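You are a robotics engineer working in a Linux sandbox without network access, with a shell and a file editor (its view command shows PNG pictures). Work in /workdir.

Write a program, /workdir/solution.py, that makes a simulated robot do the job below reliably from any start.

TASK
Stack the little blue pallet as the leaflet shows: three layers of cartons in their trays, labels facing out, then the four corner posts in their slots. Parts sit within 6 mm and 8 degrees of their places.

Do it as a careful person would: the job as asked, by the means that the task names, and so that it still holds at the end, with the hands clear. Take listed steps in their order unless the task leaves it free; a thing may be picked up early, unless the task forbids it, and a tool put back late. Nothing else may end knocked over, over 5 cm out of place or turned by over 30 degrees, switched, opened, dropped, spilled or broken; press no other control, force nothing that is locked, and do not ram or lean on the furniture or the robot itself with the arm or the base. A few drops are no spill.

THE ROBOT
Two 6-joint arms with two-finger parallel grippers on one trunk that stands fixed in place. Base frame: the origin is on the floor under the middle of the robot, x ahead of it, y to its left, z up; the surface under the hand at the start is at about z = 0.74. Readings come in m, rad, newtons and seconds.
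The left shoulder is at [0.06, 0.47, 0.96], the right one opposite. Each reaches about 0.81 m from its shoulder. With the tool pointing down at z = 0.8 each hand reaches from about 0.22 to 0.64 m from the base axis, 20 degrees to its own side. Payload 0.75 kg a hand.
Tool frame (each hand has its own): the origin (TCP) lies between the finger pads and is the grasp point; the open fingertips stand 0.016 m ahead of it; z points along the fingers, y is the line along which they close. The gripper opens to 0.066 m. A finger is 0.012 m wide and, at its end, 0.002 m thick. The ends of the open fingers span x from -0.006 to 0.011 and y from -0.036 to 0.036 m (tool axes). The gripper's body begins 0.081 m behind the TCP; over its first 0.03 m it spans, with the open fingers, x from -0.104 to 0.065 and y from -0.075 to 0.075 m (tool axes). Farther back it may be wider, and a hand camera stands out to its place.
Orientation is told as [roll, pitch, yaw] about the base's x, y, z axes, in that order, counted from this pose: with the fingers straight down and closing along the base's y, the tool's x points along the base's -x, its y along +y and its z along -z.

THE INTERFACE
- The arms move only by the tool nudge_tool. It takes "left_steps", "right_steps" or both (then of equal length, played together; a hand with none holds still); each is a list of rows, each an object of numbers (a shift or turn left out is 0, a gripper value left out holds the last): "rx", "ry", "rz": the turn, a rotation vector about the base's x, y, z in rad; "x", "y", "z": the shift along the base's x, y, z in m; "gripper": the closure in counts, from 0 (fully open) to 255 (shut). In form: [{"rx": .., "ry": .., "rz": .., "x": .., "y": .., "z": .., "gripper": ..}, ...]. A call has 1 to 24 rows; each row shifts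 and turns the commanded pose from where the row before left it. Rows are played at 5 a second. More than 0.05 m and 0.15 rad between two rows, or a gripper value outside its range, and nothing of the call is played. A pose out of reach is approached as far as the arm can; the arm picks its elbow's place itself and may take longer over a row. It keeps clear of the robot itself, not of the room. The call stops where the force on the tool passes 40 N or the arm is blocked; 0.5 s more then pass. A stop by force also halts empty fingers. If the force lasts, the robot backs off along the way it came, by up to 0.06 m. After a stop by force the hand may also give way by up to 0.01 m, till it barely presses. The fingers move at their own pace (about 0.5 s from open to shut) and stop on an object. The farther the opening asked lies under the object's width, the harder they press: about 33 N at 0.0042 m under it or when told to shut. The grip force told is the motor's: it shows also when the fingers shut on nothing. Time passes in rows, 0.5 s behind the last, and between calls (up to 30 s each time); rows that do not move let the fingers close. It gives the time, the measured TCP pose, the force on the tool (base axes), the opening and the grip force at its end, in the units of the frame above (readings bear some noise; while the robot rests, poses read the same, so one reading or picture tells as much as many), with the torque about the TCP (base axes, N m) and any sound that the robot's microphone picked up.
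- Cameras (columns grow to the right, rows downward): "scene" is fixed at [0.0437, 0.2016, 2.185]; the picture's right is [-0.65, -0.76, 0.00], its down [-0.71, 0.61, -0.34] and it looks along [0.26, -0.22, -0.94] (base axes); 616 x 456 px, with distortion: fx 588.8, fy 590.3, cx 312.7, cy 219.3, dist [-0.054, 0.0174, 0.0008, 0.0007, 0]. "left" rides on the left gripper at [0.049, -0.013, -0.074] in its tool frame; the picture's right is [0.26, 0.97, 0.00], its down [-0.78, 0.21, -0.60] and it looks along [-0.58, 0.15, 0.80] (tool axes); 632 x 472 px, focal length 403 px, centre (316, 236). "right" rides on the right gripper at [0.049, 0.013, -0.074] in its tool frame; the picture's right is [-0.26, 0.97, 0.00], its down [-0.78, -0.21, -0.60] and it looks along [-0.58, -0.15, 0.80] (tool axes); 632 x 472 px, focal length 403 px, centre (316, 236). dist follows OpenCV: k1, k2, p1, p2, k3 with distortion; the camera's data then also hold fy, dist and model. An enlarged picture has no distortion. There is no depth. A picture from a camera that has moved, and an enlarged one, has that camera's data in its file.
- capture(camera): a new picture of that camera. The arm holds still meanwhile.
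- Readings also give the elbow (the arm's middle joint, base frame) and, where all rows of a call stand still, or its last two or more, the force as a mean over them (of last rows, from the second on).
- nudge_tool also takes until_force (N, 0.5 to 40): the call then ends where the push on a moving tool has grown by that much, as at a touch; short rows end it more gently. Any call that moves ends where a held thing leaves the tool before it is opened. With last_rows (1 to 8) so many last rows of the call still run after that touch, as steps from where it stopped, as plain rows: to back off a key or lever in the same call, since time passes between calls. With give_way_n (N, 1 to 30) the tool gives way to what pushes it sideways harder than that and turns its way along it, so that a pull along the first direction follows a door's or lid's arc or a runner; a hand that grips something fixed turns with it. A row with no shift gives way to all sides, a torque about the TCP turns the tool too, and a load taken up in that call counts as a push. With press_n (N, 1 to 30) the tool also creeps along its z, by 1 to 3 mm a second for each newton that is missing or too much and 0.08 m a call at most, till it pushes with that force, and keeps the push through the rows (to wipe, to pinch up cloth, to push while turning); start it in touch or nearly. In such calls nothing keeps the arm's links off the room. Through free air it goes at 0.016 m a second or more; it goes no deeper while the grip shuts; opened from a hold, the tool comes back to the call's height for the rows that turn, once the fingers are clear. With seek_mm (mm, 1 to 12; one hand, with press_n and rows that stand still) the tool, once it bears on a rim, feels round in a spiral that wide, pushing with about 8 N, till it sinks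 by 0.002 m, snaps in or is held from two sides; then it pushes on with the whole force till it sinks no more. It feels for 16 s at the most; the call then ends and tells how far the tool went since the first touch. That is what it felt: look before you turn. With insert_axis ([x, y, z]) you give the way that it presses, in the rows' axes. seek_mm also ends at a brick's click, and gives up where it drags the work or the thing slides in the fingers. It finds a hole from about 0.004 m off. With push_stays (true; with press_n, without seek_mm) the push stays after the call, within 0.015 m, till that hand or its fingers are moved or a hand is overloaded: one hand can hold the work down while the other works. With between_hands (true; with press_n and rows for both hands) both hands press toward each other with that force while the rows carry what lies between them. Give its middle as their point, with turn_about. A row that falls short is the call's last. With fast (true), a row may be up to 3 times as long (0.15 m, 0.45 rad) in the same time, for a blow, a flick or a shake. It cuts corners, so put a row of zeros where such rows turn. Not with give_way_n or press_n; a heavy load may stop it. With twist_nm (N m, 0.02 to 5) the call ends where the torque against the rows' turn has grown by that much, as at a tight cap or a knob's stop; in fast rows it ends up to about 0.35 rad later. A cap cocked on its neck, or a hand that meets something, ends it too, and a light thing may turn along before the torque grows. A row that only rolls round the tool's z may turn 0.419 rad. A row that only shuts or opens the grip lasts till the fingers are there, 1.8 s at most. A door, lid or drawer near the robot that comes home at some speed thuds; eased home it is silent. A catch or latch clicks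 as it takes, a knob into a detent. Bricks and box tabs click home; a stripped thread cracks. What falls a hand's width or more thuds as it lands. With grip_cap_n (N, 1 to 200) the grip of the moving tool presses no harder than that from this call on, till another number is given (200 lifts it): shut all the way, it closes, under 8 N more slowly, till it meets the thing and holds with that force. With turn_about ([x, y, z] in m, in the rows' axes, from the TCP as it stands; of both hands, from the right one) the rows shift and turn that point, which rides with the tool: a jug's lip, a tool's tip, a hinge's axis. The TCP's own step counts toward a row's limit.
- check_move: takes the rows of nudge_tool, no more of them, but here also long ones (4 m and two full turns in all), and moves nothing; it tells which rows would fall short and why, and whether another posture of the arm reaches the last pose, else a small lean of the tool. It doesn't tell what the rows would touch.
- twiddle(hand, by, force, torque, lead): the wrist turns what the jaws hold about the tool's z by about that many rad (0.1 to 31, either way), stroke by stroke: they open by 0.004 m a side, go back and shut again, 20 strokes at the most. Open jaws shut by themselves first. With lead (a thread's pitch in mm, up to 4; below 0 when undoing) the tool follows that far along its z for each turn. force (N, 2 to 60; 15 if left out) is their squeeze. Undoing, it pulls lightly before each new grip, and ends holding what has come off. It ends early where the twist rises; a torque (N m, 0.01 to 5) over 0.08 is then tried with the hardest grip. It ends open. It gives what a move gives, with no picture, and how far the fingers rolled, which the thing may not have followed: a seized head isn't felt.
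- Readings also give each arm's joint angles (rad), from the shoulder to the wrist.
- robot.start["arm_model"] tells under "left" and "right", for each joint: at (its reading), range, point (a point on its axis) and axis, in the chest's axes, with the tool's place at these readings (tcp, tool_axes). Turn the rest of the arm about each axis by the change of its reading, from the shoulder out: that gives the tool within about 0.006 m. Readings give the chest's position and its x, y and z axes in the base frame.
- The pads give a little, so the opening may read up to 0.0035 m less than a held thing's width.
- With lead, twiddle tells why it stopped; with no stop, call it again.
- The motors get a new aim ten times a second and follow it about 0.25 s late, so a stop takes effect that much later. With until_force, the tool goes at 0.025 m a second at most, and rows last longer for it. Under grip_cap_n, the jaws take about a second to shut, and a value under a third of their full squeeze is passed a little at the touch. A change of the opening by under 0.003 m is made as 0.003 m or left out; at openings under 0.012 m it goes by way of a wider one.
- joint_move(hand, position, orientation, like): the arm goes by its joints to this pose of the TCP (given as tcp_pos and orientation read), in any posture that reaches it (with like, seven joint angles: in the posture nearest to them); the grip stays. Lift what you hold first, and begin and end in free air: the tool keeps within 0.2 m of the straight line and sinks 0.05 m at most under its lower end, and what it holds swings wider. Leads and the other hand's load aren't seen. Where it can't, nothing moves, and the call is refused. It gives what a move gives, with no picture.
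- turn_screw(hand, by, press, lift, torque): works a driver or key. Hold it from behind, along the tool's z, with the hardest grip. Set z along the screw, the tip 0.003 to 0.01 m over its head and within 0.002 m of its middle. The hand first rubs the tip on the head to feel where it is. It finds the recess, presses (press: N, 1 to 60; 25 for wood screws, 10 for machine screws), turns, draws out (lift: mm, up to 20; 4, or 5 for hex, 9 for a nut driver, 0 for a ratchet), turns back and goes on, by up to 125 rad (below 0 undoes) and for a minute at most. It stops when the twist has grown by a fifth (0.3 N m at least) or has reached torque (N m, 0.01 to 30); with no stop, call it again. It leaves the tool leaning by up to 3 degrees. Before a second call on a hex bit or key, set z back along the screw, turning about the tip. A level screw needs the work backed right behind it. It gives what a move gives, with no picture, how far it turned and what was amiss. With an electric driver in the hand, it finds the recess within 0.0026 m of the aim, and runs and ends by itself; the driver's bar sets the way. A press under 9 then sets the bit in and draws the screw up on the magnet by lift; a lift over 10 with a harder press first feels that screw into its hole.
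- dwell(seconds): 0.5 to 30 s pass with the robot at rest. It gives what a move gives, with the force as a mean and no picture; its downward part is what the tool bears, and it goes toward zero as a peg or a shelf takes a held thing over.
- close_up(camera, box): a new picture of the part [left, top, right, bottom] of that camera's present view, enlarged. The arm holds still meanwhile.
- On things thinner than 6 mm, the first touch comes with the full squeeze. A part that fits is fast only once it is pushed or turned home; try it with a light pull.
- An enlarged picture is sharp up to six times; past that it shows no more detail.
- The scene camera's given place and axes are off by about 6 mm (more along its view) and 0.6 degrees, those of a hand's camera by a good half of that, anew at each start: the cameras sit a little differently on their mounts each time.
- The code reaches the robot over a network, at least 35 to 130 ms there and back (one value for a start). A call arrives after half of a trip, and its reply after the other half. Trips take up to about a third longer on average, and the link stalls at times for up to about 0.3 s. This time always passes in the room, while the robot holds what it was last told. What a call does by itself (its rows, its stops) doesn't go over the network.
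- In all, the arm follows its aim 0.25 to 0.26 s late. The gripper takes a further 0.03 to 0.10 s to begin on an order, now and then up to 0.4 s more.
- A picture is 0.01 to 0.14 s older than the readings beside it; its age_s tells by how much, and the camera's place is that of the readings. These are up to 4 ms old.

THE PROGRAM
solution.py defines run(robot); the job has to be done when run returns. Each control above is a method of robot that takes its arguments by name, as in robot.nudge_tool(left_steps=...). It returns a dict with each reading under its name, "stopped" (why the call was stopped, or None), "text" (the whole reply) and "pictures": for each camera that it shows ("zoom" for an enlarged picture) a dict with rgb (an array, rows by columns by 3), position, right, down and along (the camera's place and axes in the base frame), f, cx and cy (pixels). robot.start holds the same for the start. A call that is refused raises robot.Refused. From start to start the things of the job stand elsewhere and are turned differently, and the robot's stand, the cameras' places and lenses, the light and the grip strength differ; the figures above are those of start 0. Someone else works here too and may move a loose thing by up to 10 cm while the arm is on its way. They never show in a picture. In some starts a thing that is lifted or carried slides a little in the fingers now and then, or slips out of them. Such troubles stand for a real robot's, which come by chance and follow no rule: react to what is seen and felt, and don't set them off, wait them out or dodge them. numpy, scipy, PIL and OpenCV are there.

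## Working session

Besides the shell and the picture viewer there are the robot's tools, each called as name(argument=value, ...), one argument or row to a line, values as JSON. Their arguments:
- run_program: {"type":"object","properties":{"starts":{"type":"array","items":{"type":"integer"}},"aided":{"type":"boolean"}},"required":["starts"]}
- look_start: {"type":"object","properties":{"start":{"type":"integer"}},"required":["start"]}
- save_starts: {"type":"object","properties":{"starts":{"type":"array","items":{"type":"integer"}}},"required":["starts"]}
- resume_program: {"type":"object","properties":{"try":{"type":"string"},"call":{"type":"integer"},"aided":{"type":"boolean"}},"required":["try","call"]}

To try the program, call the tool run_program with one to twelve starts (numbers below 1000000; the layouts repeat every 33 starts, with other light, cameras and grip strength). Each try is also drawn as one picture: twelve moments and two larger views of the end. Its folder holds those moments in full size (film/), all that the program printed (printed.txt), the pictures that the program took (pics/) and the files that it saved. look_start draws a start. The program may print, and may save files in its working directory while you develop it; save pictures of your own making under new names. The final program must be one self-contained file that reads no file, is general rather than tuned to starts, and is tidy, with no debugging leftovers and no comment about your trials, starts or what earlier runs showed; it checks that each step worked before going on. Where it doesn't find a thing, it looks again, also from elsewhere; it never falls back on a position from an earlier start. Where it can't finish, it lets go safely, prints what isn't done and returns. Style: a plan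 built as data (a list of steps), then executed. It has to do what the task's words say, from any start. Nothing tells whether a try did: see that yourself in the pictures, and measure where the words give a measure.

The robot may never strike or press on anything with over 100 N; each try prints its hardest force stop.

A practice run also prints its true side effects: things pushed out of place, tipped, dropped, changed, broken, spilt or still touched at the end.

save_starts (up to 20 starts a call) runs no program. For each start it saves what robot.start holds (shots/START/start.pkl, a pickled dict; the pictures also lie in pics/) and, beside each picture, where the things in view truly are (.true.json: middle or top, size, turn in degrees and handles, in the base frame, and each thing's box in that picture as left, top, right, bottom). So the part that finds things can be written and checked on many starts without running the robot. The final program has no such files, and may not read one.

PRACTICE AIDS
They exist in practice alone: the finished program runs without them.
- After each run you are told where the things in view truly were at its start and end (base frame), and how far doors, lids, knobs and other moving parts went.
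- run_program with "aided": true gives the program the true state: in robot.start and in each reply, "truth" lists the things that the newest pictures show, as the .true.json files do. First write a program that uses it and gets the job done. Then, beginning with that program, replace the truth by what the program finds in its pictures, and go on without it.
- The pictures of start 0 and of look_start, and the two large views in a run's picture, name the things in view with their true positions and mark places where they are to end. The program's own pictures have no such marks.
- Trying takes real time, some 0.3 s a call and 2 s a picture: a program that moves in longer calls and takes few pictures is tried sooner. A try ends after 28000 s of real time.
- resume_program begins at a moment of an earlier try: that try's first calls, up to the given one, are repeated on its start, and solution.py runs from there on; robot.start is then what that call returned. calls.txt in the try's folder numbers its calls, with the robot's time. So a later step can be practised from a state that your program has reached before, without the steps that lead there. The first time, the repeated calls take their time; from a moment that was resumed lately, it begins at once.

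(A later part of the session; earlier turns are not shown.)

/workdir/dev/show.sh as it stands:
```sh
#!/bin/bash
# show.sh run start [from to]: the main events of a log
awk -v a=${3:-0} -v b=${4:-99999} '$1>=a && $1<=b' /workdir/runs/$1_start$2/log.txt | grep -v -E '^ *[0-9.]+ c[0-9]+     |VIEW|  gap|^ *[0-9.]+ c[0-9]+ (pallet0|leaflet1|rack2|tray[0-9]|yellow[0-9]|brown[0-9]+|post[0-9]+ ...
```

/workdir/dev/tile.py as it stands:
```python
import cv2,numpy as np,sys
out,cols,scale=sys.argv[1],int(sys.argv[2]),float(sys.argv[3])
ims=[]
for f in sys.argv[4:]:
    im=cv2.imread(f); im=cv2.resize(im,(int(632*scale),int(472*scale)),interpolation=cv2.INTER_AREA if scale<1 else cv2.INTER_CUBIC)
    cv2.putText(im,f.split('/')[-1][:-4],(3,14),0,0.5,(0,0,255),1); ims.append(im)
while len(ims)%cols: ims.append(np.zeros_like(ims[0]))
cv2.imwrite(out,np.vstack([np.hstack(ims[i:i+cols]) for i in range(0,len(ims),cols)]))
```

run_program(
  starts=[0,1,2,3,4,6,7,9,11,14],
)

```text
start 0: the program ran to its end; ended at 519 s after 304 calls; force stops 0; side effects: none; picture: runs/017_start0/film.png
truly, at the start (base frame, m): model pallet middle [0.54, -0.07, 0.755], turned -82.0 degrees; layer tray middle [0.611, 0.117, 0.747], turned -87.0 degrees; small carton middle [0.345, -0.119, 0.76], turned -36.0 degrees; small carton middle [0.387, -0.233, 0.76], turned 163.0 degrees; small carton middle [0.519, 0.348, 0.76], turned 160.0 degrees; small carton middle [0.409, 0.369, 0.76], turned 113.0 degrees; layer tray middle [0.608, -0.282, 0.747], turned -97.0 degrees; small carton middle [0.757, -0.388, 0.76], turned -106.0 degrees; small carton middle [0.372, -0.463, 0.76], turned -20.0 degrees; small carton middle [0.479, -0.249, 0.76], turned 87.0 degrees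; small carton middle [0.412, -0.362, 0.76], turned -136.0 degrees; layer tray middle [0.667, 0.344, 0.747], turned -92.0 degrees; small carton middle [0.462, 0.217, 0.76], turned -63.0 degrees; small carton middle [0.34, -0.021, 0.76], turned 6.0 degrees; small carton middle [0.462, 0.09, 0.76], turned -100.0 degrees; small carton middle [0.376, 0.085, 0.76], turned 115.0 degrees
truly, at the end (base frame, m): model pallet middle [0.377, -0.094, 0.755], turned -80.0 degrees; layer tray middle [0.377, -0.094, 0.82], turned -80.0 degrees; small carton middle [0.361, -0.139, 0.793], turned 10.0 degrees; small carton middle [0.519, 0.348, 0.76], turned 160.0 degrees; small carton middle [0.409, 0.369, 0.76], turned 113.0 degrees; layer tray middle [0.377, -0.094, 0.777], turned 100.0 degrees; small carton middle [0.757, -0.388, 0.76], turned -106.0 degrees; small carton middle [0.415, -0.064, 0.836], turned 100.0 degrees; small carton middle [0.34, -0.125, 0.836], turned -80.0 degrees; small carton middle [0.408, -0.133, 0.836], turned 10.0 degrees; layer tray middle [0.667, 0.344, 0.747], turned -92.0 degrees; small carton middle [0.462, 0.217, 0.76], turned -63.0 degrees; small carton middle [0.392, -0.047, 0.793], turned -170.0 degrees; small carton middle [0.462, 0.09, 0.76], turned -100.0 degrees; small carton middle [0.329, -0.078, 0.793], turned -80.0 degrees; corner post middle [0.622, -0.504, 0.832], turned -95.0 degrees
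Stopped because no hand can take the part. Not done: carton 4 of layer 2, tray 3, carton 1 of layer 3, carton 2 of layer 3, carton 3 of layer 3, carton 4 of layer 3, post 1, post 2, post 3, post 4, stand clear.
t0.5 b2.8 b1.7 b1.1 b1.8 t0.6 y1.3 y0.8 y0.5 - - - - - - - - - - | setbacks 8
real 422 s, cpu 49 s, 101 pictures

start 1: the program ran to its end; ended at 1535 s after 883 calls; force stops 0; side effects: none; picture: runs/017_start1/film.png
truly, at the start (base frame, m): model pallet middle [0.519, -0.073, 0.755], turned -99.0 degrees; layer tray middle [0.567, 0.139, 0.747], turned -83.0 degrees; small carton middle [0.38, -0.262, 0.76], turned 13.0 degrees; small carton middle [0.288, -0.178, 0.76], turned 82.0 degrees; small carton middle [0.451, 0.381, 0.76], turned 53.0 degrees; small carton middle [0.345, 0.395, 0.76], turned 44.0 degrees; layer tray middle [0.572, -0.273, 0.747], turned -92.0 degrees; small carton middle [0.343, -0.364, 0.76], turned 78.0 degrees; small carton middle [0.459, -0.595, 0.76], turned 127.0 degrees; small carton middle [0.573, -0.545, 0.76], turned 72.0 degrees; small carton middle [0.316, -0.465, 0.76], turned -156.0 degrees; layer tray middle [0.724, 0.332, 0.747], turned 109.0 degrees; small carton middle [0.413, 0.185, 0.76], turned -94.0 degrees; small carton middle [0.317, 0.276, 0.76], turned 112.0 degrees; small carton middle [0.344, -0.058, 0.76], turned -58.0 degrees; small carton middle [0.37, 0.066, 0.76], turned -113.0 degrees
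truly, at the end (base frame, m): model pallet middle [0.38, -0.112, 0.755], turned -94.0 degrees; layer tray middle [0.379, -0.112, 0.82], turned -95.0 degrees; small carton middle [0.451, 0.381, 0.76], turned 53.0 degrees; small carton middle [0.345, 0.395, 0.76], turned 44.0 degrees; layer tray middle [0.38, -0.111, 0.777], turned 175.0 degrees; layer tray middle [0.38, -0.113, 0.863], turned 86.0 degrees; small carton middle [0.413, 0.185, 0.76], turned -94.0 degrees; small carton middle [0.317, 0.276, 0.76], turned 112.0 degrees; corner post middle [0.559, -0.459, 0.832], turned -98.0 degrees; corner post middle [0.567, -0.401, 0.832], turned -8.0 degrees; corner post middle [0.509, -0.392, 0.832], turned 82.0 degrees; corner post middle [0.501, -0.451, 0.832], turned 172.0 degrees; folded blue t-shirt middle [0.465, 0.785, 0.792], turned -90.0 degrees; folded blue t-shirt middle [0.465, 0.78, 0.771], turned -89.0 degrees; folded blue t-shirt middle [0.465, 0.785, 0.75], turned -91.0 degrees
Stopped because the pallet is not to be seen. Not done: tray 1, carton 1 of layer 1, carton 2 of layer 1, carton 3 of layer 1, carton 4 of layer 1, tray 2, carton 1 of layer 2, carton 2 of layer 2, carton 3 of layer 2, carton 4 of layer 2, tray 3, carton 1 of layer 3, carton 2 of layer 3, carton 3 of layer 3, carton 4 of layer 3, post 1, post 2, post 3, post 4, stand clear.
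- - - - - - - - - - - - - - - - - - - | setbacks 8
real 1231 s, cpu 129 s, 375 pictures

start 2: the program ran to its end; ended at 2084 s after 1104 calls; force stops 0; side effects: none; picture: runs/017_start2/film.png
truly, at the start (base frame, m): model pallet middle [0.458, -0.019, 0.755], turned -81.0 degrees; layer tray middle [0.576, 0.186, 0.747], turned -85.0 degrees; small carton middle [0.43, -0.183, 0.76], turned -95.0 degrees; small carton middle [0.338, -0.193, 0.76], turned -170.0 degrees; small carton middle [0.449, 0.43, 0.76], turned -149.0 degrees; small carton middle [0.303, 0.465, 0.76], turned -146.0 degrees; layer tray middle [0.564, -0.202, 0.747], turned -90.0 degrees; small carton middle [0.557, -0.459, 0.76], turned -179.0 degrees; small carton middle [0.373, -0.398, 0.76], turned 178.0 degrees; small carton middle [0.434, -0.295, 0.76], turned -88.0 degrees; small carton middle [0.317, -0.293, 0.76], turned 169.0 degrees; layer tray middle [0.633, 0.367, 0.747], turned -75.0 degrees; small carton middle [0.425, 0.141, 0.76], turned -108.0 degrees; small carton middle [0.394, 0.28, 0.76], turned 152.0 degrees; small carton middle [0.623, -0.024, 0.76], turned 122.0 degrees; small carton middle [0.336, 0.136, 0.76], turned -92.0 degrees
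truly, at the end (base frame, m): model pallet middle [0.366, -0.106, 0.755], turned -67.0 degrees; layer tray middle [0.364, -0.1, 0.82], turned -68.0 degrees; small carton middle [0.363, -0.149, 0.793], turned 23.0 degrees; small carton middle [0.449, 0.43, 0.76], turned -149.0 degrees; small carton middle [0.303, 0.465, 0.76], turned -146.0 degrees; layer tray middle [0.366, -0.103, 0.777], turned 23.0 degrees; small carton middle [0.326, -0.068, 0.836], turned -159.0 degrees; small carton middle [0.331, -0.136, 0.836], turned -69.0 degrees; small carton middle [0.399, -0.128, 0.836], turned 20.0 degrees; layer tray middle [0.358, -0.088, 0.863], turned -159.0 degrees; small carton middle [0.394, 0.28, 0.76], turned 152.0 degrees; small carton middle [0.623, -0.024, 0.76], turned 122.0 degrees; corner post middle [0.649, -0.388, 0.832], turned -83.0 degrees; corner post middle [0.642, -0.33, 0.832], turned 7.0 degrees; corner post middle [0.584, -0.337, 0.832], turned 97.0 degrees; corner post middle [0.59, -0.395, 0.832], turned -173.0 degrees
Stopped because the pallet is not to be seen. Not done: tray 1, carton 1 of layer 1, carton 2 of layer 1, carton 3 of layer 1, carton 4 of layer 1, tray 2, carton 1 of layer 2, carton 2 of layer 2, carton 3 of layer 2, carton 4 of layer 2, tray 3, carton 1 of layer 3, carton 2 of layer 3, carton 3 of layer 3, carton 4 of layer 3, post 1, post 2, post 3, post 4, stand clear.
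- - - - - - - - - - - - - - - - - - - | setbacks 8
real 1777 s, cpu 376 s, 459 pictures

start 3: the program ran to its end; ended at 2226 s after 1168 calls; force stops 0; side effects: none; picture: runs/017_start3/film.png
truly, at the start (base frame, m): model pallet middle [0.472, 0.022, 0.755], turned -89.0 degrees; layer tray middle [0.555, 0.249, 0.747], turned -94.0 degrees; small carton middle [0.426, -0.142, 0.76], turned -83.0 degrees; small carton middle [0.306, -0.123, 0.76], turned -45.0 degrees; small carton middle [0.431, 0.493, 0.76], turned -79.0 degrees; small carton middle [0.326, 0.433, 0.76], turned 96.0 degrees; layer tray middle [0.579, -0.176, 0.747], turned -102.0 degrees; small carton middle [0.663, -0.339, 0.76], turned -170.0 degrees; small carton middle [0.398, -0.391, 0.76], turned -177.0 degrees; small carton middle [0.424, -0.275, 0.76], turned -81.0 degrees; small carton middle [0.298, -0.263, 0.76], turned -81.0 degrees; layer tray middle [0.575, 0.453, 0.747], turned 175.0 degrees; small carton middle [0.399, 0.316, 0.76], turned -91.0 degrees; small carton middle [0.313, 0.035, 0.76], turned -50.0 degrees; small carton middle [0.419, 0.172, 0.76], turned -95.0 degrees; small carton middle [0.324, 0.167, 0.76], turned 117.0 degrees
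truly, at the end (base frame, m): model pallet middle [0.374, -0.093, 0.755], turned -74.0 degrees; layer tray middle [0.37, -0.091, 0.82], turned -75.0 degrees; small carton middle [0.431, 0.493, 0.76], turned -79.0 degrees; small carton middle [0.326, 0.433, 0.76], turned 96.0 degrees; layer tray middle [0.374, -0.094, 0.777], turned -74.0 degrees; small carton middle [0.4, -0.126, 0.836], turned 14.0 degrees; layer tray middle [0.364, -0.078, 0.863], turned -167.0 degrees; small carton middle [0.399, 0.316, 0.76], turned -91.0 degrees; small carton middle [0.324, 0.167, 0.76], turned 117.0 degrees; corner post middle [0.575, -0.369, 0.832], turned -95.0 degrees; corner post middle [0.58, -0.31, 0.832], turned -5.0 degrees; corner post middle [0.521, -0.305, 0.832], turned 85.0 degrees; corner post middle [0.516, -0.364, 0.832], turned 175.0 degrees; folded blue t-shirt middle [0.465, 0.885, 0.792], turned -90.0 degrees; folded blue t-shirt middle [0.465, 0.88, 0.771], turned -89.0 degrees; folded blue t-shirt middle [0.465, 0.885, 0.75], turned -91.0 degrees
Stopped because the pallet is not to be seen. Not done: tray 1, carton 1 of layer 1, carton 2 of layer 1, carton 3 of layer 1, carton 4 of layer 1, tray 2, carton 1 of layer 2, carton 2 of layer 2, carton 3 of layer 2, carton 4 of layer 2, tray 3, carton 1 of layer 3, carton 2 of layer 3, carton 3 of layer 3, carton 4 of layer 3, post 1, post 2, post 3, post 4, stand clear.
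- - - - - - - - - - - - - - - - - - - | setbacks 11
real 1863 s, cpu 382 s, 472 pictures

start 4: the program ran to its end; ended at 85 s after 34 calls; force stops 0; side effects: none; picture: runs/017_start4/film.png
truly, at the start (base frame, m): model pallet middle [0.505, 0.077, 0.755], turned -90.0 degrees; layer tray middle [0.544, 0.282, 0.747], turned -85.0 degrees; small carton middle [0.639, 0.051, 0.76], turned 85.0 degrees; small carton middle [0.349, -0.207, 0.76], turned 138.0 degrees; small carton middle [0.661, 0.3, 0.76], turned 95.0 degrees; small carton middle [0.31, 0.356, 0.76], turned 64.0 degrees; layer tray middle [0.583, -0.133, 0.747], turned 26.0 degrees; small carton middle [0.698, -0.331, 0.76], turned 137.0 degrees; small carton middle [0.32, -0.39, 0.76], turned 151.0 degrees; small carton middle [0.388, -0.086, 0.76], turned -22.0 degrees; small carton middle [0.528, -0.438, 0.76], turned 177.0 degrees; layer tray middle [0.543, 0.546, 0.747], turned -144.0 degrees; small carton middle [0.421, 0.339, 0.76], turned -86.0 degrees; small carton middle [0.339, 0.488, 0.76], turned -66.0 degrees; small carton middle [0.334, 0.06, 0.76], turned 59.0 degrees; small carton middle [0.372, 0.172, 0.76], turned -73.0 degrees
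truly, at the end (base frame, m): model pallet middle [0.505, 0.077, 0.755], turned -90.0 degrees; layer tray middle [0.544, 0.282, 0.747], turned -85.0 degrees; small carton middle [0.639, 0.051, 0.76], turned 85.0 degrees; small carton middle [0.349, -0.207, 0.76], turned 138.0 degrees; small carton middle [0.661, 0.3, 0.76], turned 95.0 degrees; small carton middle [0.31, 0.356, 0.76], turned 64.0 degrees; layer tray middle [0.583, -0.133, 0.747], turned 26.0 degrees; small carton middle [0.698, -0.331, 0.76], turned 137.0 degrees; small carton middle [0.32, -0.39, 0.76], turned 151.0 degrees; small carton middle [0.388, -0.086, 0.76], turned -22.0 degrees; small carton middle [0.528, -0.438, 0.76], turned 177.0 degrees; layer tray middle [0.543, 0.546, 0.747], turned -144.0 degrees; small carton middle [0.421, 0.339, 0.76], turned -86.0 degrees; small carton middle [0.339, 0.488, 0.76], turned -66.0 degrees; small carton middle [0.334, 0.06, 0.76], turned 59.0 degrees; small carton middle [0.372, 0.172, 0.76], turned -73.0 degrees
Stopped because there is no room for the pallet within reach. Not done: draw the pallet within reach, tray 1, carton 1 of layer 1, carton 2 of layer 1, carton 3 of layer 1, carton 4 of layer 1, tray 2, carton 1 of layer 2, carton 2 of layer 2, carton 3 of layer 2, carton 4 of layer 2, tray 3, carton 1 of layer 3, carton 2 of layer 3, carton 3 of layer 3, carton 4 of layer 3, post 1, post 2, post 3, post 4, stand clear.
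- - - - - - - - - - - - - - - - - - - | setbacks 0
real 64 s, cpu 11 s, 15 pictures

start 6: the program ran to its end; ended at 787 s after 466 calls; force stops 0; side effects: none; picture: runs/017_start6/film.png
truly, at the start (base frame, m): model pallet middle [0.583, 0.018, 0.755], turned -81.0 degrees; layer tray middle [0.596, 0.233, 0.747], turned -94.0 degrees; small carton middle [0.404, -0.1, 0.76], turned -112.0 degrees; small carton middle [0.429, -0.214, 0.76], turned 112.0 degrees; small carton middle [0.453, 0.482, 0.76], turned 66.0 degrees; small carton middle [0.36, 0.459, 0.76], turned -99.0 degrees; layer tray middle [0.604, -0.17, 0.747], turned -96.0 degrees; small carton middle [0.46, -0.31, 0.76], turned -12.0 degrees; small carton middle [0.348, -0.404, 0.76], turned 170.0 degrees; small carton middle [0.76, -0.233, 0.76], turned -116.0 degrees; small carton middle [0.73, -0.412, 0.76], turned -158.0 degrees; layer tray middle [0.688, 0.413, 0.747], turned -92.0 degrees; small carton middle [0.496, 0.367, 0.76], turned 84.0 degrees; small carton middle [0.4, 0.019, 0.76], turned 137.0 degrees; small carton middle [0.471, 0.224, 0.76], turned -100.0 degrees; small carton middle [0.375, 0.18, 0.76], turned 156.0 degrees
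truly, at the end (base frame, m): model pallet middle [0.37, -0.114, 0.755], turned -66.0 degrees; layer tray middle [0.369, -0.113, 0.82], turned 114.0 degrees; small carton middle [0.319, -0.112, 0.793], turned -66.0 degrees; small carton middle [0.453, 0.482, 0.76], turned 66.0 degrees; small carton middle [0.36, 0.459, 0.76], turned -99.0 degrees; layer tray middle [0.37, -0.114, 0.777], turned 24.0 degrees; small carton middle [0.338, -0.153, 0.836], turned -66.0 degrees; small carton middle [0.406, -0.143, 0.836], turned 24.0 degrees; small carton middle [0.76, -0.233, 0.76], turned -116.0 degrees; small carton middle [0.398, -0.074, 0.836], turned 114.0 degrees; layer tray middle [0.688, 0.413, 0.747], turned -92.0 degrees; small carton middle [0.496, 0.367, 0.76], turned 84.0 degrees; small carton middle [0.471, 0.224, 0.76], turned -100.0 degrees; small carton middle [0.366, -0.163, 0.793], turned 24.0 degrees; corner post middle [0.639, -0.346, 0.832], turned -75.0 degrees; corner post middle [0.624, -0.289, 0.832], turned 15.0 degrees
Stopped because no hand can take the part. Not done: carton 4 of layer 2, tray 3, carton 1 of layer 3, carton 2 of layer 3, carton 3 of layer 3, carton 4 of layer 3, post 1, post 2, post 3, post 4, stand clear.
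t0.7 b3.0 b0.8 b1.2 b1.4 t1.9 y2.3 y2.8 y3.0 - - - - - - - - - - | setbacks 10
real 634 s, cpu 71 s, 139 pictures

start 7: the program ran to its end; ended at 1598 s after 906 calls; force stops 0; side effects: none; picture: runs/017_start7/film.png
truly, at the start (base frame, m): model pallet middle [0.51, -0.022, 0.755], turned -99.0 degrees; layer tray middle [0.571, 0.208, 0.747], turned -88.0 degrees; small carton middle [0.502, -0.46, 0.76], turned 92.0 degrees; small carton middle [0.342, 0.004, 0.76], turned -53.0 degrees; small carton middle [0.466, 0.41, 0.76], turned -80.0 degrees; small carton middle [0.37, 0.398, 0.76], turned 98.0 degrees; layer tray middle [0.595, -0.209, 0.747], turned -86.0 degrees; small carton middle [0.46, -0.315, 0.76], turned 49.0 degrees; small carton middle [0.386, -0.527, 0.76], turned -151.0 degrees; small carton middle [0.352, -0.384, 0.76], turned 135.0 degrees; small carton middle [0.356, -0.249, 0.76], turned -74.0 degrees; layer tray middle [0.65, 0.408, 0.747], turned 23.0 degrees; small carton middle [0.43, 0.246, 0.76], turned -101.0 degrees; small carton middle [0.337, 0.218, 0.76], turned 43.0 degrees; small carton middle [0.42, 0.137, 0.76], turned -90.0 degrees; small carton middle [0.304, 0.112, 0.76], turned -3.0 degrees
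truly, at the end (base frame, m): model pallet middle [0.387, -0.089, 0.755], turned -87.0 degrees; layer tray middle [0.387, -0.089, 0.82], turned -87.0 degrees; small carton middle [0.466, 0.41, 0.76], turned -80.0 degrees; small carton middle [0.37, 0.398, 0.76], turned 98.0 degrees; layer tray middle [0.386, -0.089, 0.777], turned 3.0 degrees; layer tray middle [0.386, -0.088, 0.863], turned 3.0 degrees; small carton middle [0.43, 0.246, 0.76], turned -101.0 degrees; small carton middle [0.337, 0.218, 0.76], turned 43.0 degrees; small carton middle [0.342, -0.069, 0.793], turned -87.0 degrees; corner post middle [0.651, -0.431, 0.832], turned -91.0 degrees; corner post middle [0.652, -0.372, 0.832], turned -1.0 degrees; corner post middle [0.593, -0.371, 0.832], turned 89.0 degrees; corner post middle [0.592, -0.43, 0.832], turned 179.0 degrees; folded blue t-shirt middle [0.464, 0.835, 0.792], turned -90.0 degrees; folded blue t-shirt middle [0.465, 0.83, 0.771], turned -89.0 degrees; folded blue t-shirt middle [0.465, 0.836, 0.75], turned -91.0 degrees
Stopped because the pallet is not to be seen. Not done: tray 1, carton 1 of layer 1, carton 2 of layer 1, carton 3 of layer 1, carton 4 of layer 1, tray 2, carton 1 of layer 2, carton 2 of layer 2, carton 3 of layer 2, carton 4 of layer 2, tray 3, carton 1 of layer 3, carton 2 of layer 3, carton 3 of layer 3, carton 4 of layer 3, post 1, post 2, post 3, post 4, stand clear.
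- - - - - - - - - - - - - - - - - - - | setbacks 8
real 1234 s, cpu 122 s, 376 pictures

start 9: the program ran to its end; ended at 1687 s after 947 calls; force stops 1, the hardest at 40 N; side effects: none; picture: runs/017_start9/film.png
truly, at the start (base frame, m): model pallet middle [0.567, -0.092, 0.755], turned -177.0 degrees; layer tray middle [0.624, 0.137, 0.747], turned -76.0 degrees; small carton middle [0.426, -0.023, 0.76], turned 77.0 degrees; small carton middle [0.404, -0.159, 0.76], turned 112.0 degrees; small carton middle [0.478, 0.369, 0.76], turned -96.0 degrees; small carton middle [0.355, 0.334, 0.76], turned 75.0 degrees; layer tray middle [0.588, -0.306, 0.747], turned -75.0 degrees; small carton middle [0.652, -0.498, 0.76], turned 152.0 degrees; small carton middle [0.38, -0.473, 0.76], turned -120.0 degrees; small carton middle [0.457, -0.345, 0.76], turned 98.0 degrees; small carton middle [0.365, -0.365, 0.76], turned 173.0 degrees; layer tray middle [0.625, 0.374, 0.747], turned -93.0 degrees; small carton middle [0.434, 0.193, 0.76], turned -103.0 degrees; small carton middle [0.341, 0.217, 0.76], turned -171.0 degrees; small carton middle [0.332, 0.103, 0.76], turned 76.0 degrees; small carton middle [0.464, 0.078, 0.76], turned 6.0 degrees
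truly, at the end (base frame, m): model pallet middle [0.416, -0.171, 0.755], turned 169.0 degrees; layer tray middle [0.624, 0.137, 0.747], turned -76.0 degrees; small carton middle [0.591, -0.314, 0.76], turned 149.0 degrees; small carton middle [0.449, -0.131, 0.793], turned 170.0 degrees; small carton middle [0.478, 0.369, 0.76], turned -96.0 degrees; small carton middle [0.355, 0.334, 0.76], turned 75.0 degrees; layer tray middle [0.419, -0.17, 0.777], turned -100.0 degrees; small carton middle [0.652, -0.498, 0.76], turned 152.0 degrees; small carton middle [0.38, -0.473, 0.76], turned -120.0 degrees; small carton middle [0.457, -0.345, 0.76], turned 98.0 degrees; small carton middle [0.385, -0.401, 0.76], turned -173.0 degrees; layer tray middle [0.625, 0.374, 0.747], turned -93.0 degrees; small carton middle [0.434, 0.193, 0.76], turned -103.0 degrees; small carton middle [0.341, 0.217, 0.76], turned -171.0 degrees; small carton middle [0.332, 0.103, 0.76], turned 76.0 degrees; small carton middle [0.464, 0.078, 0.76], turned 6.0 degrees
Stopped because the fingers do not get round the brown. Not done: carton 2 of layer 1, carton 3 of layer 1, carton 4 of layer 1, tray 2, carton 1 of layer 2, carton 2 of layer 2, carton 3 of layer 2, carton 4 of layer 2, tray 3, carton 1 of layer 3, carton 2 of layer 3, carton 3 of layer 3, carton 4 of layer 3, post 1, post 2, post 3, post 4, stand clear.
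t3.0 b2.8 - - - - - - - - - - - - - - - - - | setbacks 15
real 1360 s, cpu 222 s, 272 pictures

start 11: the program ran to its end; ended at 634 s after 365 calls; force stops 0; side effects: none; picture: runs/017_start11/film.png
truly, at the start (base frame, m): model pallet middle [0.486, -0.013, 0.755], turned -94.0 degrees; layer tray middle [0.581, 0.172, 0.747], turned -92.0 degrees; small carton middle [0.638, -0.064, 0.76], turned 90.0 degrees; small carton middle [0.308, -0.079, 0.76], turned -77.0 degrees; small carton middle [0.424, 0.412, 0.76], turned -83.0 degrees; small carton middle [0.299, 0.369, 0.76], turned -70.0 degrees; layer tray middle [0.55, -0.218, 0.747], turned -90.0 degrees; small carton middle [0.477, -0.537, 0.76], turned -135.0 degrees; small carton middle [0.336, -0.331, 0.76], turned -169.0 degrees; small carton middle [0.414, -0.206, 0.76], turned 20.0 degrees; small carton middle [0.686, -0.316, 0.76], turned -151.0 degrees; layer tray middle [0.644, 0.399, 0.747], turned -130.0 degrees; small carton middle [0.404, 0.259, 0.76], turned -129.0 degrees; small carton middle [0.305, 0.223, 0.76], turned -82.0 degrees; small carton middle [0.44, 0.133, 0.76], turned -90.0 degrees; small carton middle [0.352, 0.112, 0.76], turned 88.0 degrees
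truly, at the end (base frame, m): model pallet middle [0.365, -0.116, 0.755], turned -82.0 degrees; layer tray middle [0.365, -0.116, 0.82], turned -172.0 degrees; small carton middle [0.349, -0.162, 0.793], turned 7.0 degrees; small carton middle [0.424, 0.412, 0.76], turned -83.0 degrees; small carton middle [0.299, 0.369, 0.76], turned -70.0 degrees; layer tray middle [0.365, -0.117, 0.777], turned 8.0 degrees; small carton middle [0.406, -0.087, 0.836], turned 98.0 degrees; small carton middle [0.326, -0.144, 0.836], turned -82.0 degrees; small carton middle [0.394, -0.156, 0.836], turned 7.0 degrees; small carton middle [0.686, -0.316, 0.76], turned -151.0 degrees; layer tray middle [0.644, 0.399, 0.747], turned -130.0 degrees; small carton middle [0.404, 0.259, 0.76], turned -129.0 degrees; small carton middle [0.305, 0.223, 0.76], turned -82.0 degrees; small carton middle [0.319, -0.1, 0.793], turned -82.0 degrees; corner post middle [0.574, -0.394, 0.832], turned -95.0 degrees; corner post middle [0.579, -0.335, 0.832], turned -5.0 degrees
Stopped because no hand can take the part. Not done: carton 4 of layer 2, tray 3, carton 1 of layer 3, carton 2 of layer 3, carton 3 of layer 3, carton 4 of layer 3, post 1, post 2, post 3, post 4, stand clear.
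t1.0 b1.8 b0.5 b0.9 b0.3 t0.4 y0.8 y0.5 y1.6 - - - - - - - - - - | setbacks 9
real 529 s, cpu 65 s, 120 pictures

start 14: the program ran to its end; ended at 1757 s after 980 calls; force stops 0; side effects: none; picture: runs/017_start14/film.png
truly, at the start (base frame, m): model pallet middle [0.517, -0.021, 0.755], turned -97.0 degrees; layer tray middle [0.611, 0.177, 0.747], turned -99.0 degrees; small carton middle [0.333, -0.097, 0.76], turned -81.0 degrees; small carton middle [0.356, -0.255, 0.76], turned -143.0 degrees; small carton middle [0.438, 0.375, 0.76], turned -80.0 degrees; small carton middle [0.329, 0.4, 0.76], turned -77.0 degrees; layer tray middle [0.543, -0.208, 0.747], turned -92.0 degrees; small carton middle [0.371, -0.5, 0.76], turned -161.0 degrees; small carton middle [0.415, -0.396, 0.76], turned -71.0 degrees; small carton middle [0.692, -0.466, 0.76], turned -87.0 degrees; small carton middle [0.35, 0.024, 0.76], turned 41.0 degrees; layer tray middle [0.591, 0.393, 0.747], turned -22.0 degrees; small carton middle [0.478, 0.164, 0.76], turned -94.0 degrees; small carton middle [0.365, 0.294, 0.76], turned -85.0 degrees; small carton middle [0.295, 0.237, 0.76], turned 93.0 degrees; small carton middle [0.391, 0.144, 0.76], turned 99.0 degrees
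truly, at the end (base frame, m): model pallet middle [0.375, -0.097, 0.755], turned -106.0 degrees; layer tray middle [0.375, -0.097, 0.82], turned -106.0 degrees; small carton middle [0.438, 0.375, 0.76], turned -80.0 degrees; small carton middle [0.329, 0.4, 0.76], turned -77.0 degrees; layer tray middle [0.376, -0.095, 0.777], turned 74.0 degrees; small carton middle [0.383, -0.145, 0.836], turned -16.0 degrees; layer tray middle [0.376, -0.096, 0.863], turned -106.0 degrees; small carton middle [0.365, 0.294, 0.76], turned -85.0 degrees; small carton middle [0.295, 0.237, 0.76], turned 93.0 degrees; corner post middle [0.583, -0.413, 0.832], turned -99.0 degrees; corner post middle [0.592, -0.355, 0.832], turned -9.0 degrees; corner post middle [0.534, -0.346, 0.832], turned 81.0 degrees; corner post middle [0.525, -0.404, 0.832], turned 171.0 degrees; folded blue t-shirt middle [0.465, 0.835, 0.792], turned -90.0 degrees; folded blue t-shirt middle [0.465, 0.83, 0.771], turned -89.0 degrees; folded blue t-shirt middle [0.465, 0.835, 0.75], turned -91.0 degrees
Stopped because the pallet is not to be seen. Not done: tray 1, carton 1 of layer 1, carton 2 of layer 1, carton 3 of layer 1, carton 4 of layer 1, tray 2, carton 1 of layer 2, carton 2 of layer 2, carton 3 of layer 2, carton 4 of layer 2, tray 3, carton 1 of layer 3, carton 2 of layer 3, carton 3 of layer 3, carton 4 of layer 3, post 1, post 2, post 3, post 4, stand clear.
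- - - - - - - - - - - - - - - - - - - | setbacks 9
real 1369 s, cpu 142 s, 397 pictures
```

```bash
cd /workdir; for s in 1 2 3 7 14; do echo "== $s"; dev/show.sh 017 $s | grep -E 'SETBACK|LOSE|STOPPED|SOUND|STEP tray|layer 3' | head -12; done; echo; dev/show.sh 017 9 | grep -v ADOPT | head -70
```

```text
== 1
 136.9 c68 STEP tray 1
 338.3 c188 STEP tray 2
 529.4 c301 STEP tray 3
 564.6 c322 LOSE pallet0
 564.6 c322 LOSE tray5
 564.6 c322 STEP tray 1
 688.5 c392 SETBACK the pallet is not to be seen
 807.9 c462 SETBACK the pallet is not to be seen
 928.5 c532 SETBACK the pallet is not to be seen
1049.6 c602 SETBACK the pallet is not to be seen
1171.2 c672 SETBACK the pallet is not to be seen
1291.1 c742 SETBACK the pallet is not to be seen
== 2
 182.5 c91 STEP tray 1
 424.2 c235 STEP tray 2
 629.0 c365 STEP tray 3
 667.8 c385 LOSE tray4
 667.8 c385 LOSE pallet0
 667.8 c385 STEP tray 1
 802.6 c458 LOSE yellow9
 802.6 c458 SETBACK the yellow is not where it should be
 818.6 c466 LOSE yellow6
 818.6 c466 LOSE yellow8
 818.6 c466 LOSE yellow7
 818.6 c466 LOSE tray3
== 3
 212.1 c103 STEP tray 1
 347.1 c187 SETBACK the fingers do not get round the brown
 366.4 c197 LOSE brown14
 366.4 c197 SETBACK the brown is not where it should be
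 463.1 c253 STEP tray 2
 606.8 c337 SETBACK a pose is out of the right arm's reach
 731.9 c416 STEP tray 3
 776.7 c439 LOSE pallet0
 776.7 c439 LOSE tray5
 776.7 c439 STEP tray 1
 923.4 c515 LOSE yellow7
 923.4 c515 SETBACK the yellow is not where it should be
== 7
 139.7 c67 STEP tray 1
 337.9 c184 STEP tray 2
 533.5 c306 STEP tray 3
 571.8 c328 LOSE pallet0
 571.8 c328 LOSE tray5
 571.8 c328 STEP tray 1
 704.6 c401 SETBACK the pallet is not to be seen
 831.4 c473 SETBACK the pallet is not to be seen
 958.1 c545 SETBACK the pallet is not to be seen
1086.4 c617 SETBACK the pallet is not to be seen
1214.4 c689 SETBACK the pallet is not to be seen
1340.9 c761 SETBACK the pallet is not to be seen
== 14
 148.7 c69 SETBACK the pallet did not follow the hand
 188.0 c92 STEP tray 1
 470.8 c257 STEP tray 2
 702.2 c391 STEP tray 3
 736.2 c411 LOSE tray4
 736.2 c411 LOSE pallet0
 736.2 c411 STEP tray 1
 867.3 c483 SETBACK the pallet is not to be seen
 985.5 c553 SETBACK the pallet is not to be seen
1115.0 c624 SETBACK the pallet is not to be seen
1242.7 c695 SETBACK the pallet is not to be seen
1370.0 c766 SETBACK the pallet is not to be seen

   0.0 c0 STEP find the parts
 186.7 c89 STEP draw the pallet within reach
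 186.7 c90 SEARCH ['brown17']
 326.2 c159 SEARCHED ['brown17']
 326.2 c159 PICK right brown10 [ 0.41 -0.16] tilt 0 
 344.3 c166 SETDOWN [ 0.36 -0.33]
 357.7 c172 STOPPED stopped in row 6 (right hand): the force on the tool passed its limit at 40 N (the readings are from
 357.7 c172 SETBACK the right arm was stopped: stopped in row 6 (right hand): the force on the tool passed its limit at 
 359.8 c173 SETDOWN [ 0.36 -0.35]
 369.7 c176 SETBACK a pose is out of the right arm's reach
 369.7 c176 SETDOWN [ 0.36 -0.33]
 387.4 c186   released brown10 [ 4.36  1.58  0.06 -0.01  0.05 -1.4 ]
 387.4 c187 PICK right brown11 [ 0.43 -0.02] tilt 0 
 401.2 c192 LOSE brown11
 401.2 c192 SETBACK the brown is not where it should be
 401.2 c193 PICK right brown11 [ 0.34 -0.04] tilt 0 
 416.9 c201 SETDOWN [ 0.33 -0.  ]
 436.6 c211   released brown11 [ 0.62 -0.84  0.04 -0.01 -0.    0.34]
 436.6 c212 PICK right tray4 [ 0.59 -0.3 ] tilt 0 
 453.7 c220 SETDOWN [ 0.61 -0.33]
 464.0 c228   released tray4 [-1.57 -0.21 -0.17 -0.04  0.14 -0.13]
 481.0 c236 DRAGGED [ 420.15 -169.06] [ 410. -160.]
 481.0 c236 STEP tray 1
 481.0 c237 PICK right tray4 [ 0.6  -0.33] tilt 0 
 514.0 c256   released tray4 [-2.76  2.86 -0.01  0.12 -0.12 90.53]
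 521.0 c260   stack tray4[3.  2.8 0.6]
 521.0 c261 PICK right tray4 [ 0.42 -0.17] tilt 0 
 549.5 c278   released tray4 [  0.13  -0.88  -0.    -0.1   -0.18 -89.98]
 553.2 c280   stack tray4[ 1.   0.3 -0.1]
 553.2 c280 STEP carton 1 of layer 1
 553.2 c281 PICK right brown10 [ 0.36 -0.33] tilt 0 
 587.8 c302   released brown10 [ 2.29  0.51  0.12  0.11 -0.3  -0.02]
 591.5 c304   stack tray4[1.2 0.8 0.1] brown10[26.3 44.2  0. ]
 591.5 c304 STEP carton 2 of layer 1
 591.5 c305 PICK right brown11 [ 0.33 -0.01] tilt 0 
 644.5 c337   released brown11 [ 0.63  1.2   0.03 -0.28 -0.04  0.66]
 650.5 c341   stack tray4[3.4 4.4 0.7] brown11[ 42.6 -17.9   1.2] brown10[27.4 50.   0.1]
 650.5 c341 STEP tray 1
 650.5 c342 PICK right brown11 [ 0.46 -0.19] tilt 0 
 665.5 c349 SETDOWN [ 0.58 -0.3 ]
 682.4 c359   released brown11 [ 2.09  3.95  0.01  0.01 -0.01  0.24]
 682.4 c360 PICK right brown10 [ 0.46 -0.12] tilt 0 
 694.3 c365 SETDOWN [ 0.36 -0.33]
 707.6 c373   released brown10 [ 0.85  1.75  0.03  0.01 -0.01  0.75]
 707.6 c374 PICK right tray4 [ 0.43 -0.16] tilt 0 
 747.2 c398   released tray4 [ 1.23 -1.16 -0.02  0.02 -0.16  0.15]
 751.0 c400   stack tray4[ 0.9 -1.2 -0. ]
 751.0 c400 STEP carton 1 of layer 1
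 751.0 c401 PICK right brown10 [ 0.35 -0.33] tilt 0 
 794.0 c423   released brown10 [ 0.71  0.09  0.11  0.02 -0.15 -0.08]
 797.8 c425   stack tray4[ 2.  -1.   0.2] brown10[24.7 41.9 -0. ]
 797.8 c425 STEP carton 2 of layer 1
 797.8 c426 PICK right brown11 [ 0.58 -0.3 ] tilt 0 
 837.3 c448   released brown11 [ 0.73 -0.53  0.09 -0.26  0.05  0.1 ]
 839.9 c450   stack tray4[ 3.3 -1.2  2.1] brown10[23.7 44.7  2.1] brown11[ 45.8 -22.5   0.3]
 839.9 c450 STEP tray 1
 839.9 c451 PICK right brown10 [ 0.45 -0.13] tilt 0 
 857.7 c459 SETDOWN [ 0.33 -0.  ]
 874.9 c469   released brown10 [-1.47 -2.4   0.1  -0.01  0.02  0.34]
 874.9 c470 PICK right brown11 [ 0.46 -0.2 ] tilt 0 
 887.8 c476 SETBACK the fingers do not get round the brown
 891.7 c479   stack tray4[ 3.6 -0.9  2.2] brown11[ 45.9 -22.3   0.2]
 891.7 c480 PICK right brown11 [ 0.46 -0.2 ] tilt 0 
 911.6 c489 SETDOWN [ 0.58 -0.3 ]
 924.1 c497   released brown11 [-1.09 -2.    0.   -0.    0.01  0.09]
 924.1 c498 PICK right tray4 [ 0.42 -0.17] tilt 0 
 958.9 c518   released tray4 [-1.32 -0.05  0.01  0.12 -0.14 90.17]
 962.1 c520   stack tray4[0.  1.6 0. ]
 962.1 c520 STEP carton 1 of layer 1
 962.1 c521 PICK right brown10 [ 0.33 -0.  ] tilt 0 
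```

```bash
cd /workdir; awk '$1>=529 && $1<=565' runs/017_start1/log.txt | grep -v -E 'rack|leaflet|post' | cut -c1-125 | tail -48; grep -m1 -A1 STOPPED runs/017_start9/log.txt | cut -c1-600
```

```text
 529.4 c301 VIEW 90 cam right
 529.4 c301     pallet0   ok sh 0.82 su 0.48 L 321 chi  1.1 [-0.27 -0.   -0.4   0.03  0.02  0.  ]
 529.4 c301     yellow8   ok sh 0.93 su 0.88 L 423 chi  0.9 [-0.18 -0.24  0.13 -0.05  0.02  0.09]
 529.4 c301     yellow9   ok sh 0.93 su 0.60 L 451 chi  0.6 [-0.09  0.24  0.21  0.09  0.07 -0.06]
 529.4 c301     yellow6   ok sh 0.81 su 0.54 L 421 chi  0.6 [ 0.08 -0.22  0.06  0.05 -0.   -0.03]
 529.4 c301     yellow7   ok sh 0.91 su 0.69 L 516 chi  0.2 [ 0.09 -0.07 -0.08 -0.02  0.05 -0.02]
 529.4 c301     tray4     ok sh 0.64 su 0.30 L 455 chi  0.2 [-0.08  0.12  0.01 -0.01 -0.01 -0.01]
 529.4 c301     tray3     ok sh 0.62 su 0.40 L 245 chi  2.0 [-0.05 -0.38 -0.02 -0.   -0.   -0.14]
 529.4 c301     tray5     ok sh 0.98 su 0.93 L 1149 chi  0.1 [ 0.02 -0.01 -0.12  0.04 -0.    0.02]
 529.4 c301   stack tray4[ 0.5  0.9 -0.5] yellow8[-23.8  46.4  -0.6] yellow9[42.2 24.2 -0.3] yellow6[-43.3 -20.3  -0.3] yello
 529.4 c301 STEP tray 3
 529.4 c302 VIEW 91 cam scene
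 529.4 c302     brown12   ok sh 0.95 su 0.83 L 594 chi  0.0 [ 0.01  0.02 -0.01  0.01  0.02 -0.01]
 529.4 c302     brown13   ok sh 1.00 su 1.00 L 634 chi  0.1 [-0.02 -0.05  0.    0.01  0.01 -0.  ]
 529.4 c302     brown10   ok sh 0.85 su 0.70 L 674 chi  0.0 [-0.01  0.03 -0.   -0.   -0.01  0.  ]
 529.4 c302     brown11   ok sh 0.94 su 0.87 L 641 chi  0.0 [-0.01  0.04 -0.   -0.   -0.02 -0.01]
 529.4 c302     tray5     ok sh 0.90 su 0.80 L 1286 chi  0.1 [-0.04  0.01 -0.03 -0.    0.02  0.01]
 529.4 c302 PICK left tray5 [0.72 0.33] tilt 24 
 538.7 c305 VIEW 92 cam left
 538.7 c305     tray5     ok sh 1.00 su 1.00 L 197 chi  1.5 [ 0.18 -0.54 -0.09 -0.04 -0.01  0.01]
 547.4 c311   gap 1.7
 552.6 c313 VIEW 93 cam left
 552.6 c313     tray5     ok sh 1.00 su 1.00 L  55 chi  0.1 [-0.17  0.18  0.12  0.03 -0.02  0.15]
 552.6 c313     yellow8   ok sh 1.00 su 1.00 L  63 chi  0.2 [-0.16 -0.14 -0.09  0.    0.01 -0.03]
 556.5 c316 VIEW 94 cam left
 556.5 c316     tray5     ok sh 1.00 su 1.00 L  55 chi  0.0 [-0.05  0.09  0.07 -0.    0.    0.07]
 558.4 c317     sink -0.4 [0.   0.85]
 560.8 c319     sink -0.0 [ 0.72 -0.05]
 564.6 c322 VIEW 95 cam left
 564.6 c322     tray5     ok sh 1.00 su 1.00 L 199 chi  0.1 [-0.38 -0.27 -0.   -0.    0.    0.12]
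 564.6 c322     pallet0   ok sh 1.00 su 1.00 L 149 chi  0.2 [-0.23 -0.06  0.02 -0.01  0.01 -0.  ]
 564.6 c322   released tray5 [ 0.95 -0.32 -0.   -0.05 -0.04 90.15]
 564.6 c322 LOSE pallet0
 564.6 c322 LOSE tray5
 564.6 c322   stack
 564.6 c322 STEP tray 1
 564.6 c323 VIEW 96 cam scene
 564.6 c323     brown12   ok sh 0.91 su 0.84 L 414 chi  0.1 [ 0.06  0.01 -0.02  0.01  0.02 -0.02]
 564.6 c323     brown10   ok sh 0.85 su 0.70 L 674 chi  0.0 [-0.    0.02 -0.   -0.   -0.01  0.01]
 564.6 c323     brown11   ok sh 0.96 su 0.88 L 624 chi  0.0 [-0.01  0.   -0.01 -0.   -0.01  0.01]
 564.6 c323     tray5     NO sh 0.13 su 0.14 L 626 chi  0.0 [ 5.31  4.42  0.    0.    0.   -2.18]
 564.6 c323 ADOPT tray5 False [ 0.4  -0.14]
 564.6 c323 SEARCH ['pallet0', 'tray5']
 357.7 c172 STOPPED stopped in row 6 (right hand): the force on the tool passed its limit at 40 N (the readings are from after the stop); the commanded pose is now the measured one clock: 357.7
left_tcp_pos: [0.272, 0.6461, 1.0764]
```

```bash
cd /workdir; tail -26 runs/017_start9/log.txt | cut -c1-200; grep -E 'ADOPT' runs/017_start9/log.txt | head -12; python dev/tile.py tmp/a.png 2 0.75 runs/017_start9/v001.jpg runs/017_start9/v002.jpg runs/017_start9/v003.jpg runs/017_start9/v004.jpg
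```

```text
1682.5 c946 SETBACK the fingers do not get round the brown
1687.3 c947 SUMMARY t3.0 b2.8 - - - - - - - - - - - - - - - - -
1687.3 c947 pallet0    [ 421.8  -168.66  754.59] -9.9 
1687.3 c947 leaflet1   [ 826.24 -111.53  872.82] -2.4 
1687.3 c947 rack2      [ 528.11 -469.13  755.3 ] -10.8 
1687.3 c947 tray3      [625.97 379.18 746.11] -2.9 
1687.3 c947 tray4      [ 424.65 -167.77  776.19] -9.5 
1687.3 c947 tray5      [627.23 142.45 746.27] 14.2 
1687.3 c947 yellow6    [ 388.2  -471.52  759.78] 61.1 
1687.3 c947 yellow7    [355.49 336.21 760.28] 75.2 
1687.3 c947 yellow8    [ 464.29 -342.45  759.69] -81.6 
1687.3 c947 yellow9    [ 660.93 -493.44  759.49] -27.4 
1687.3 c947 brown10    [ 453.96 -128.37  792.64] -9.7 
1687.3 c947 brown11    [ 587.65 -302.9   759.37] 149.7 
1687.3 c947 brown12    [342.33 219.31 760.24] 9.6 
1687.3 c947 brown13    [436.23 195.95 760.08] 77.3 
1687.3 c947 brown14    [466.87  80.99 759.87] 7.0 
1687.3 c947 brown15    [335.02 104.92 760.27] 76.9 
1687.3 c947 brown16    [478.54 372.96 759.95] -95.7 
1687.3 c947 brown17   LOST [ 0.  0. 20.] 0.0 
1687.3 c947 post18     [ 563.08 -445.57  832.86] -10.4 
1687.3 c947 post19     [ 505.1  -434.6   833.15] 78.9 
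1687.3 c947 post20     [ 493.8  -492.67  832.96] 168.8 
1687.3 c947 post21     [ 552.14 -504.09  832.96] -101.5 
1687.3 c947 left off [-1.73 -0.06  0.27  3.62 -0.1   0.32] base [ 0.12  2.26  1.93 -0.04 -0.04  0.01] mount [-2.2  -1.29 -2.37  0.38 -0.23 -0.15] lag [-0.34  0.05  0.7   0.03 -0.31 -0.34 -0.19 -0.35  
1687.3 c947 right off [ 1.51  0.33 -0.05 -3.61 -2.97 -0.2 ] base [-1.39  2.74  0.33 -0.22 -0.27  0.01] mount [ 0.88  4.41  0.69  0.16 -0.15 -0.14] lag [-1.42 -1.28  2.   -2.   -1.65 -1.97  1.47 -0.54 
  46.4 c21 ADOPT brown16 True [0.48 0.36]
  66.1 c29 ADOPT brown17 False [ 0.77 -0.21]
  80.8 c35 ADOPT brown17 False [0.35 0.28]
  80.8 c35 ADOPT brown17 False [0.48 0.33]
 145.8 c68 ADOPT brown17 False [ 0.78 -0.22]
 352.1 c169 ADOPT brown17 False [ 0.34 -0.36]
 352.1 c169 ADOPT brown17 False [ 0.34 -0.32]
 352.1 c169 ADOPT brown17 False [ 0.34 -0.4 ]
 369.7 c176 ADOPT brown17 False [ 0.36 -0.35]
 374.9 c178 ADOPT brown17 False [ 0.37 -0.38]
 401.2 c193 ADOPT brown11 True [ 0.34 -0.04]
 426.7 c204 ADOPT brown17 False [0.27 0.  ]
```

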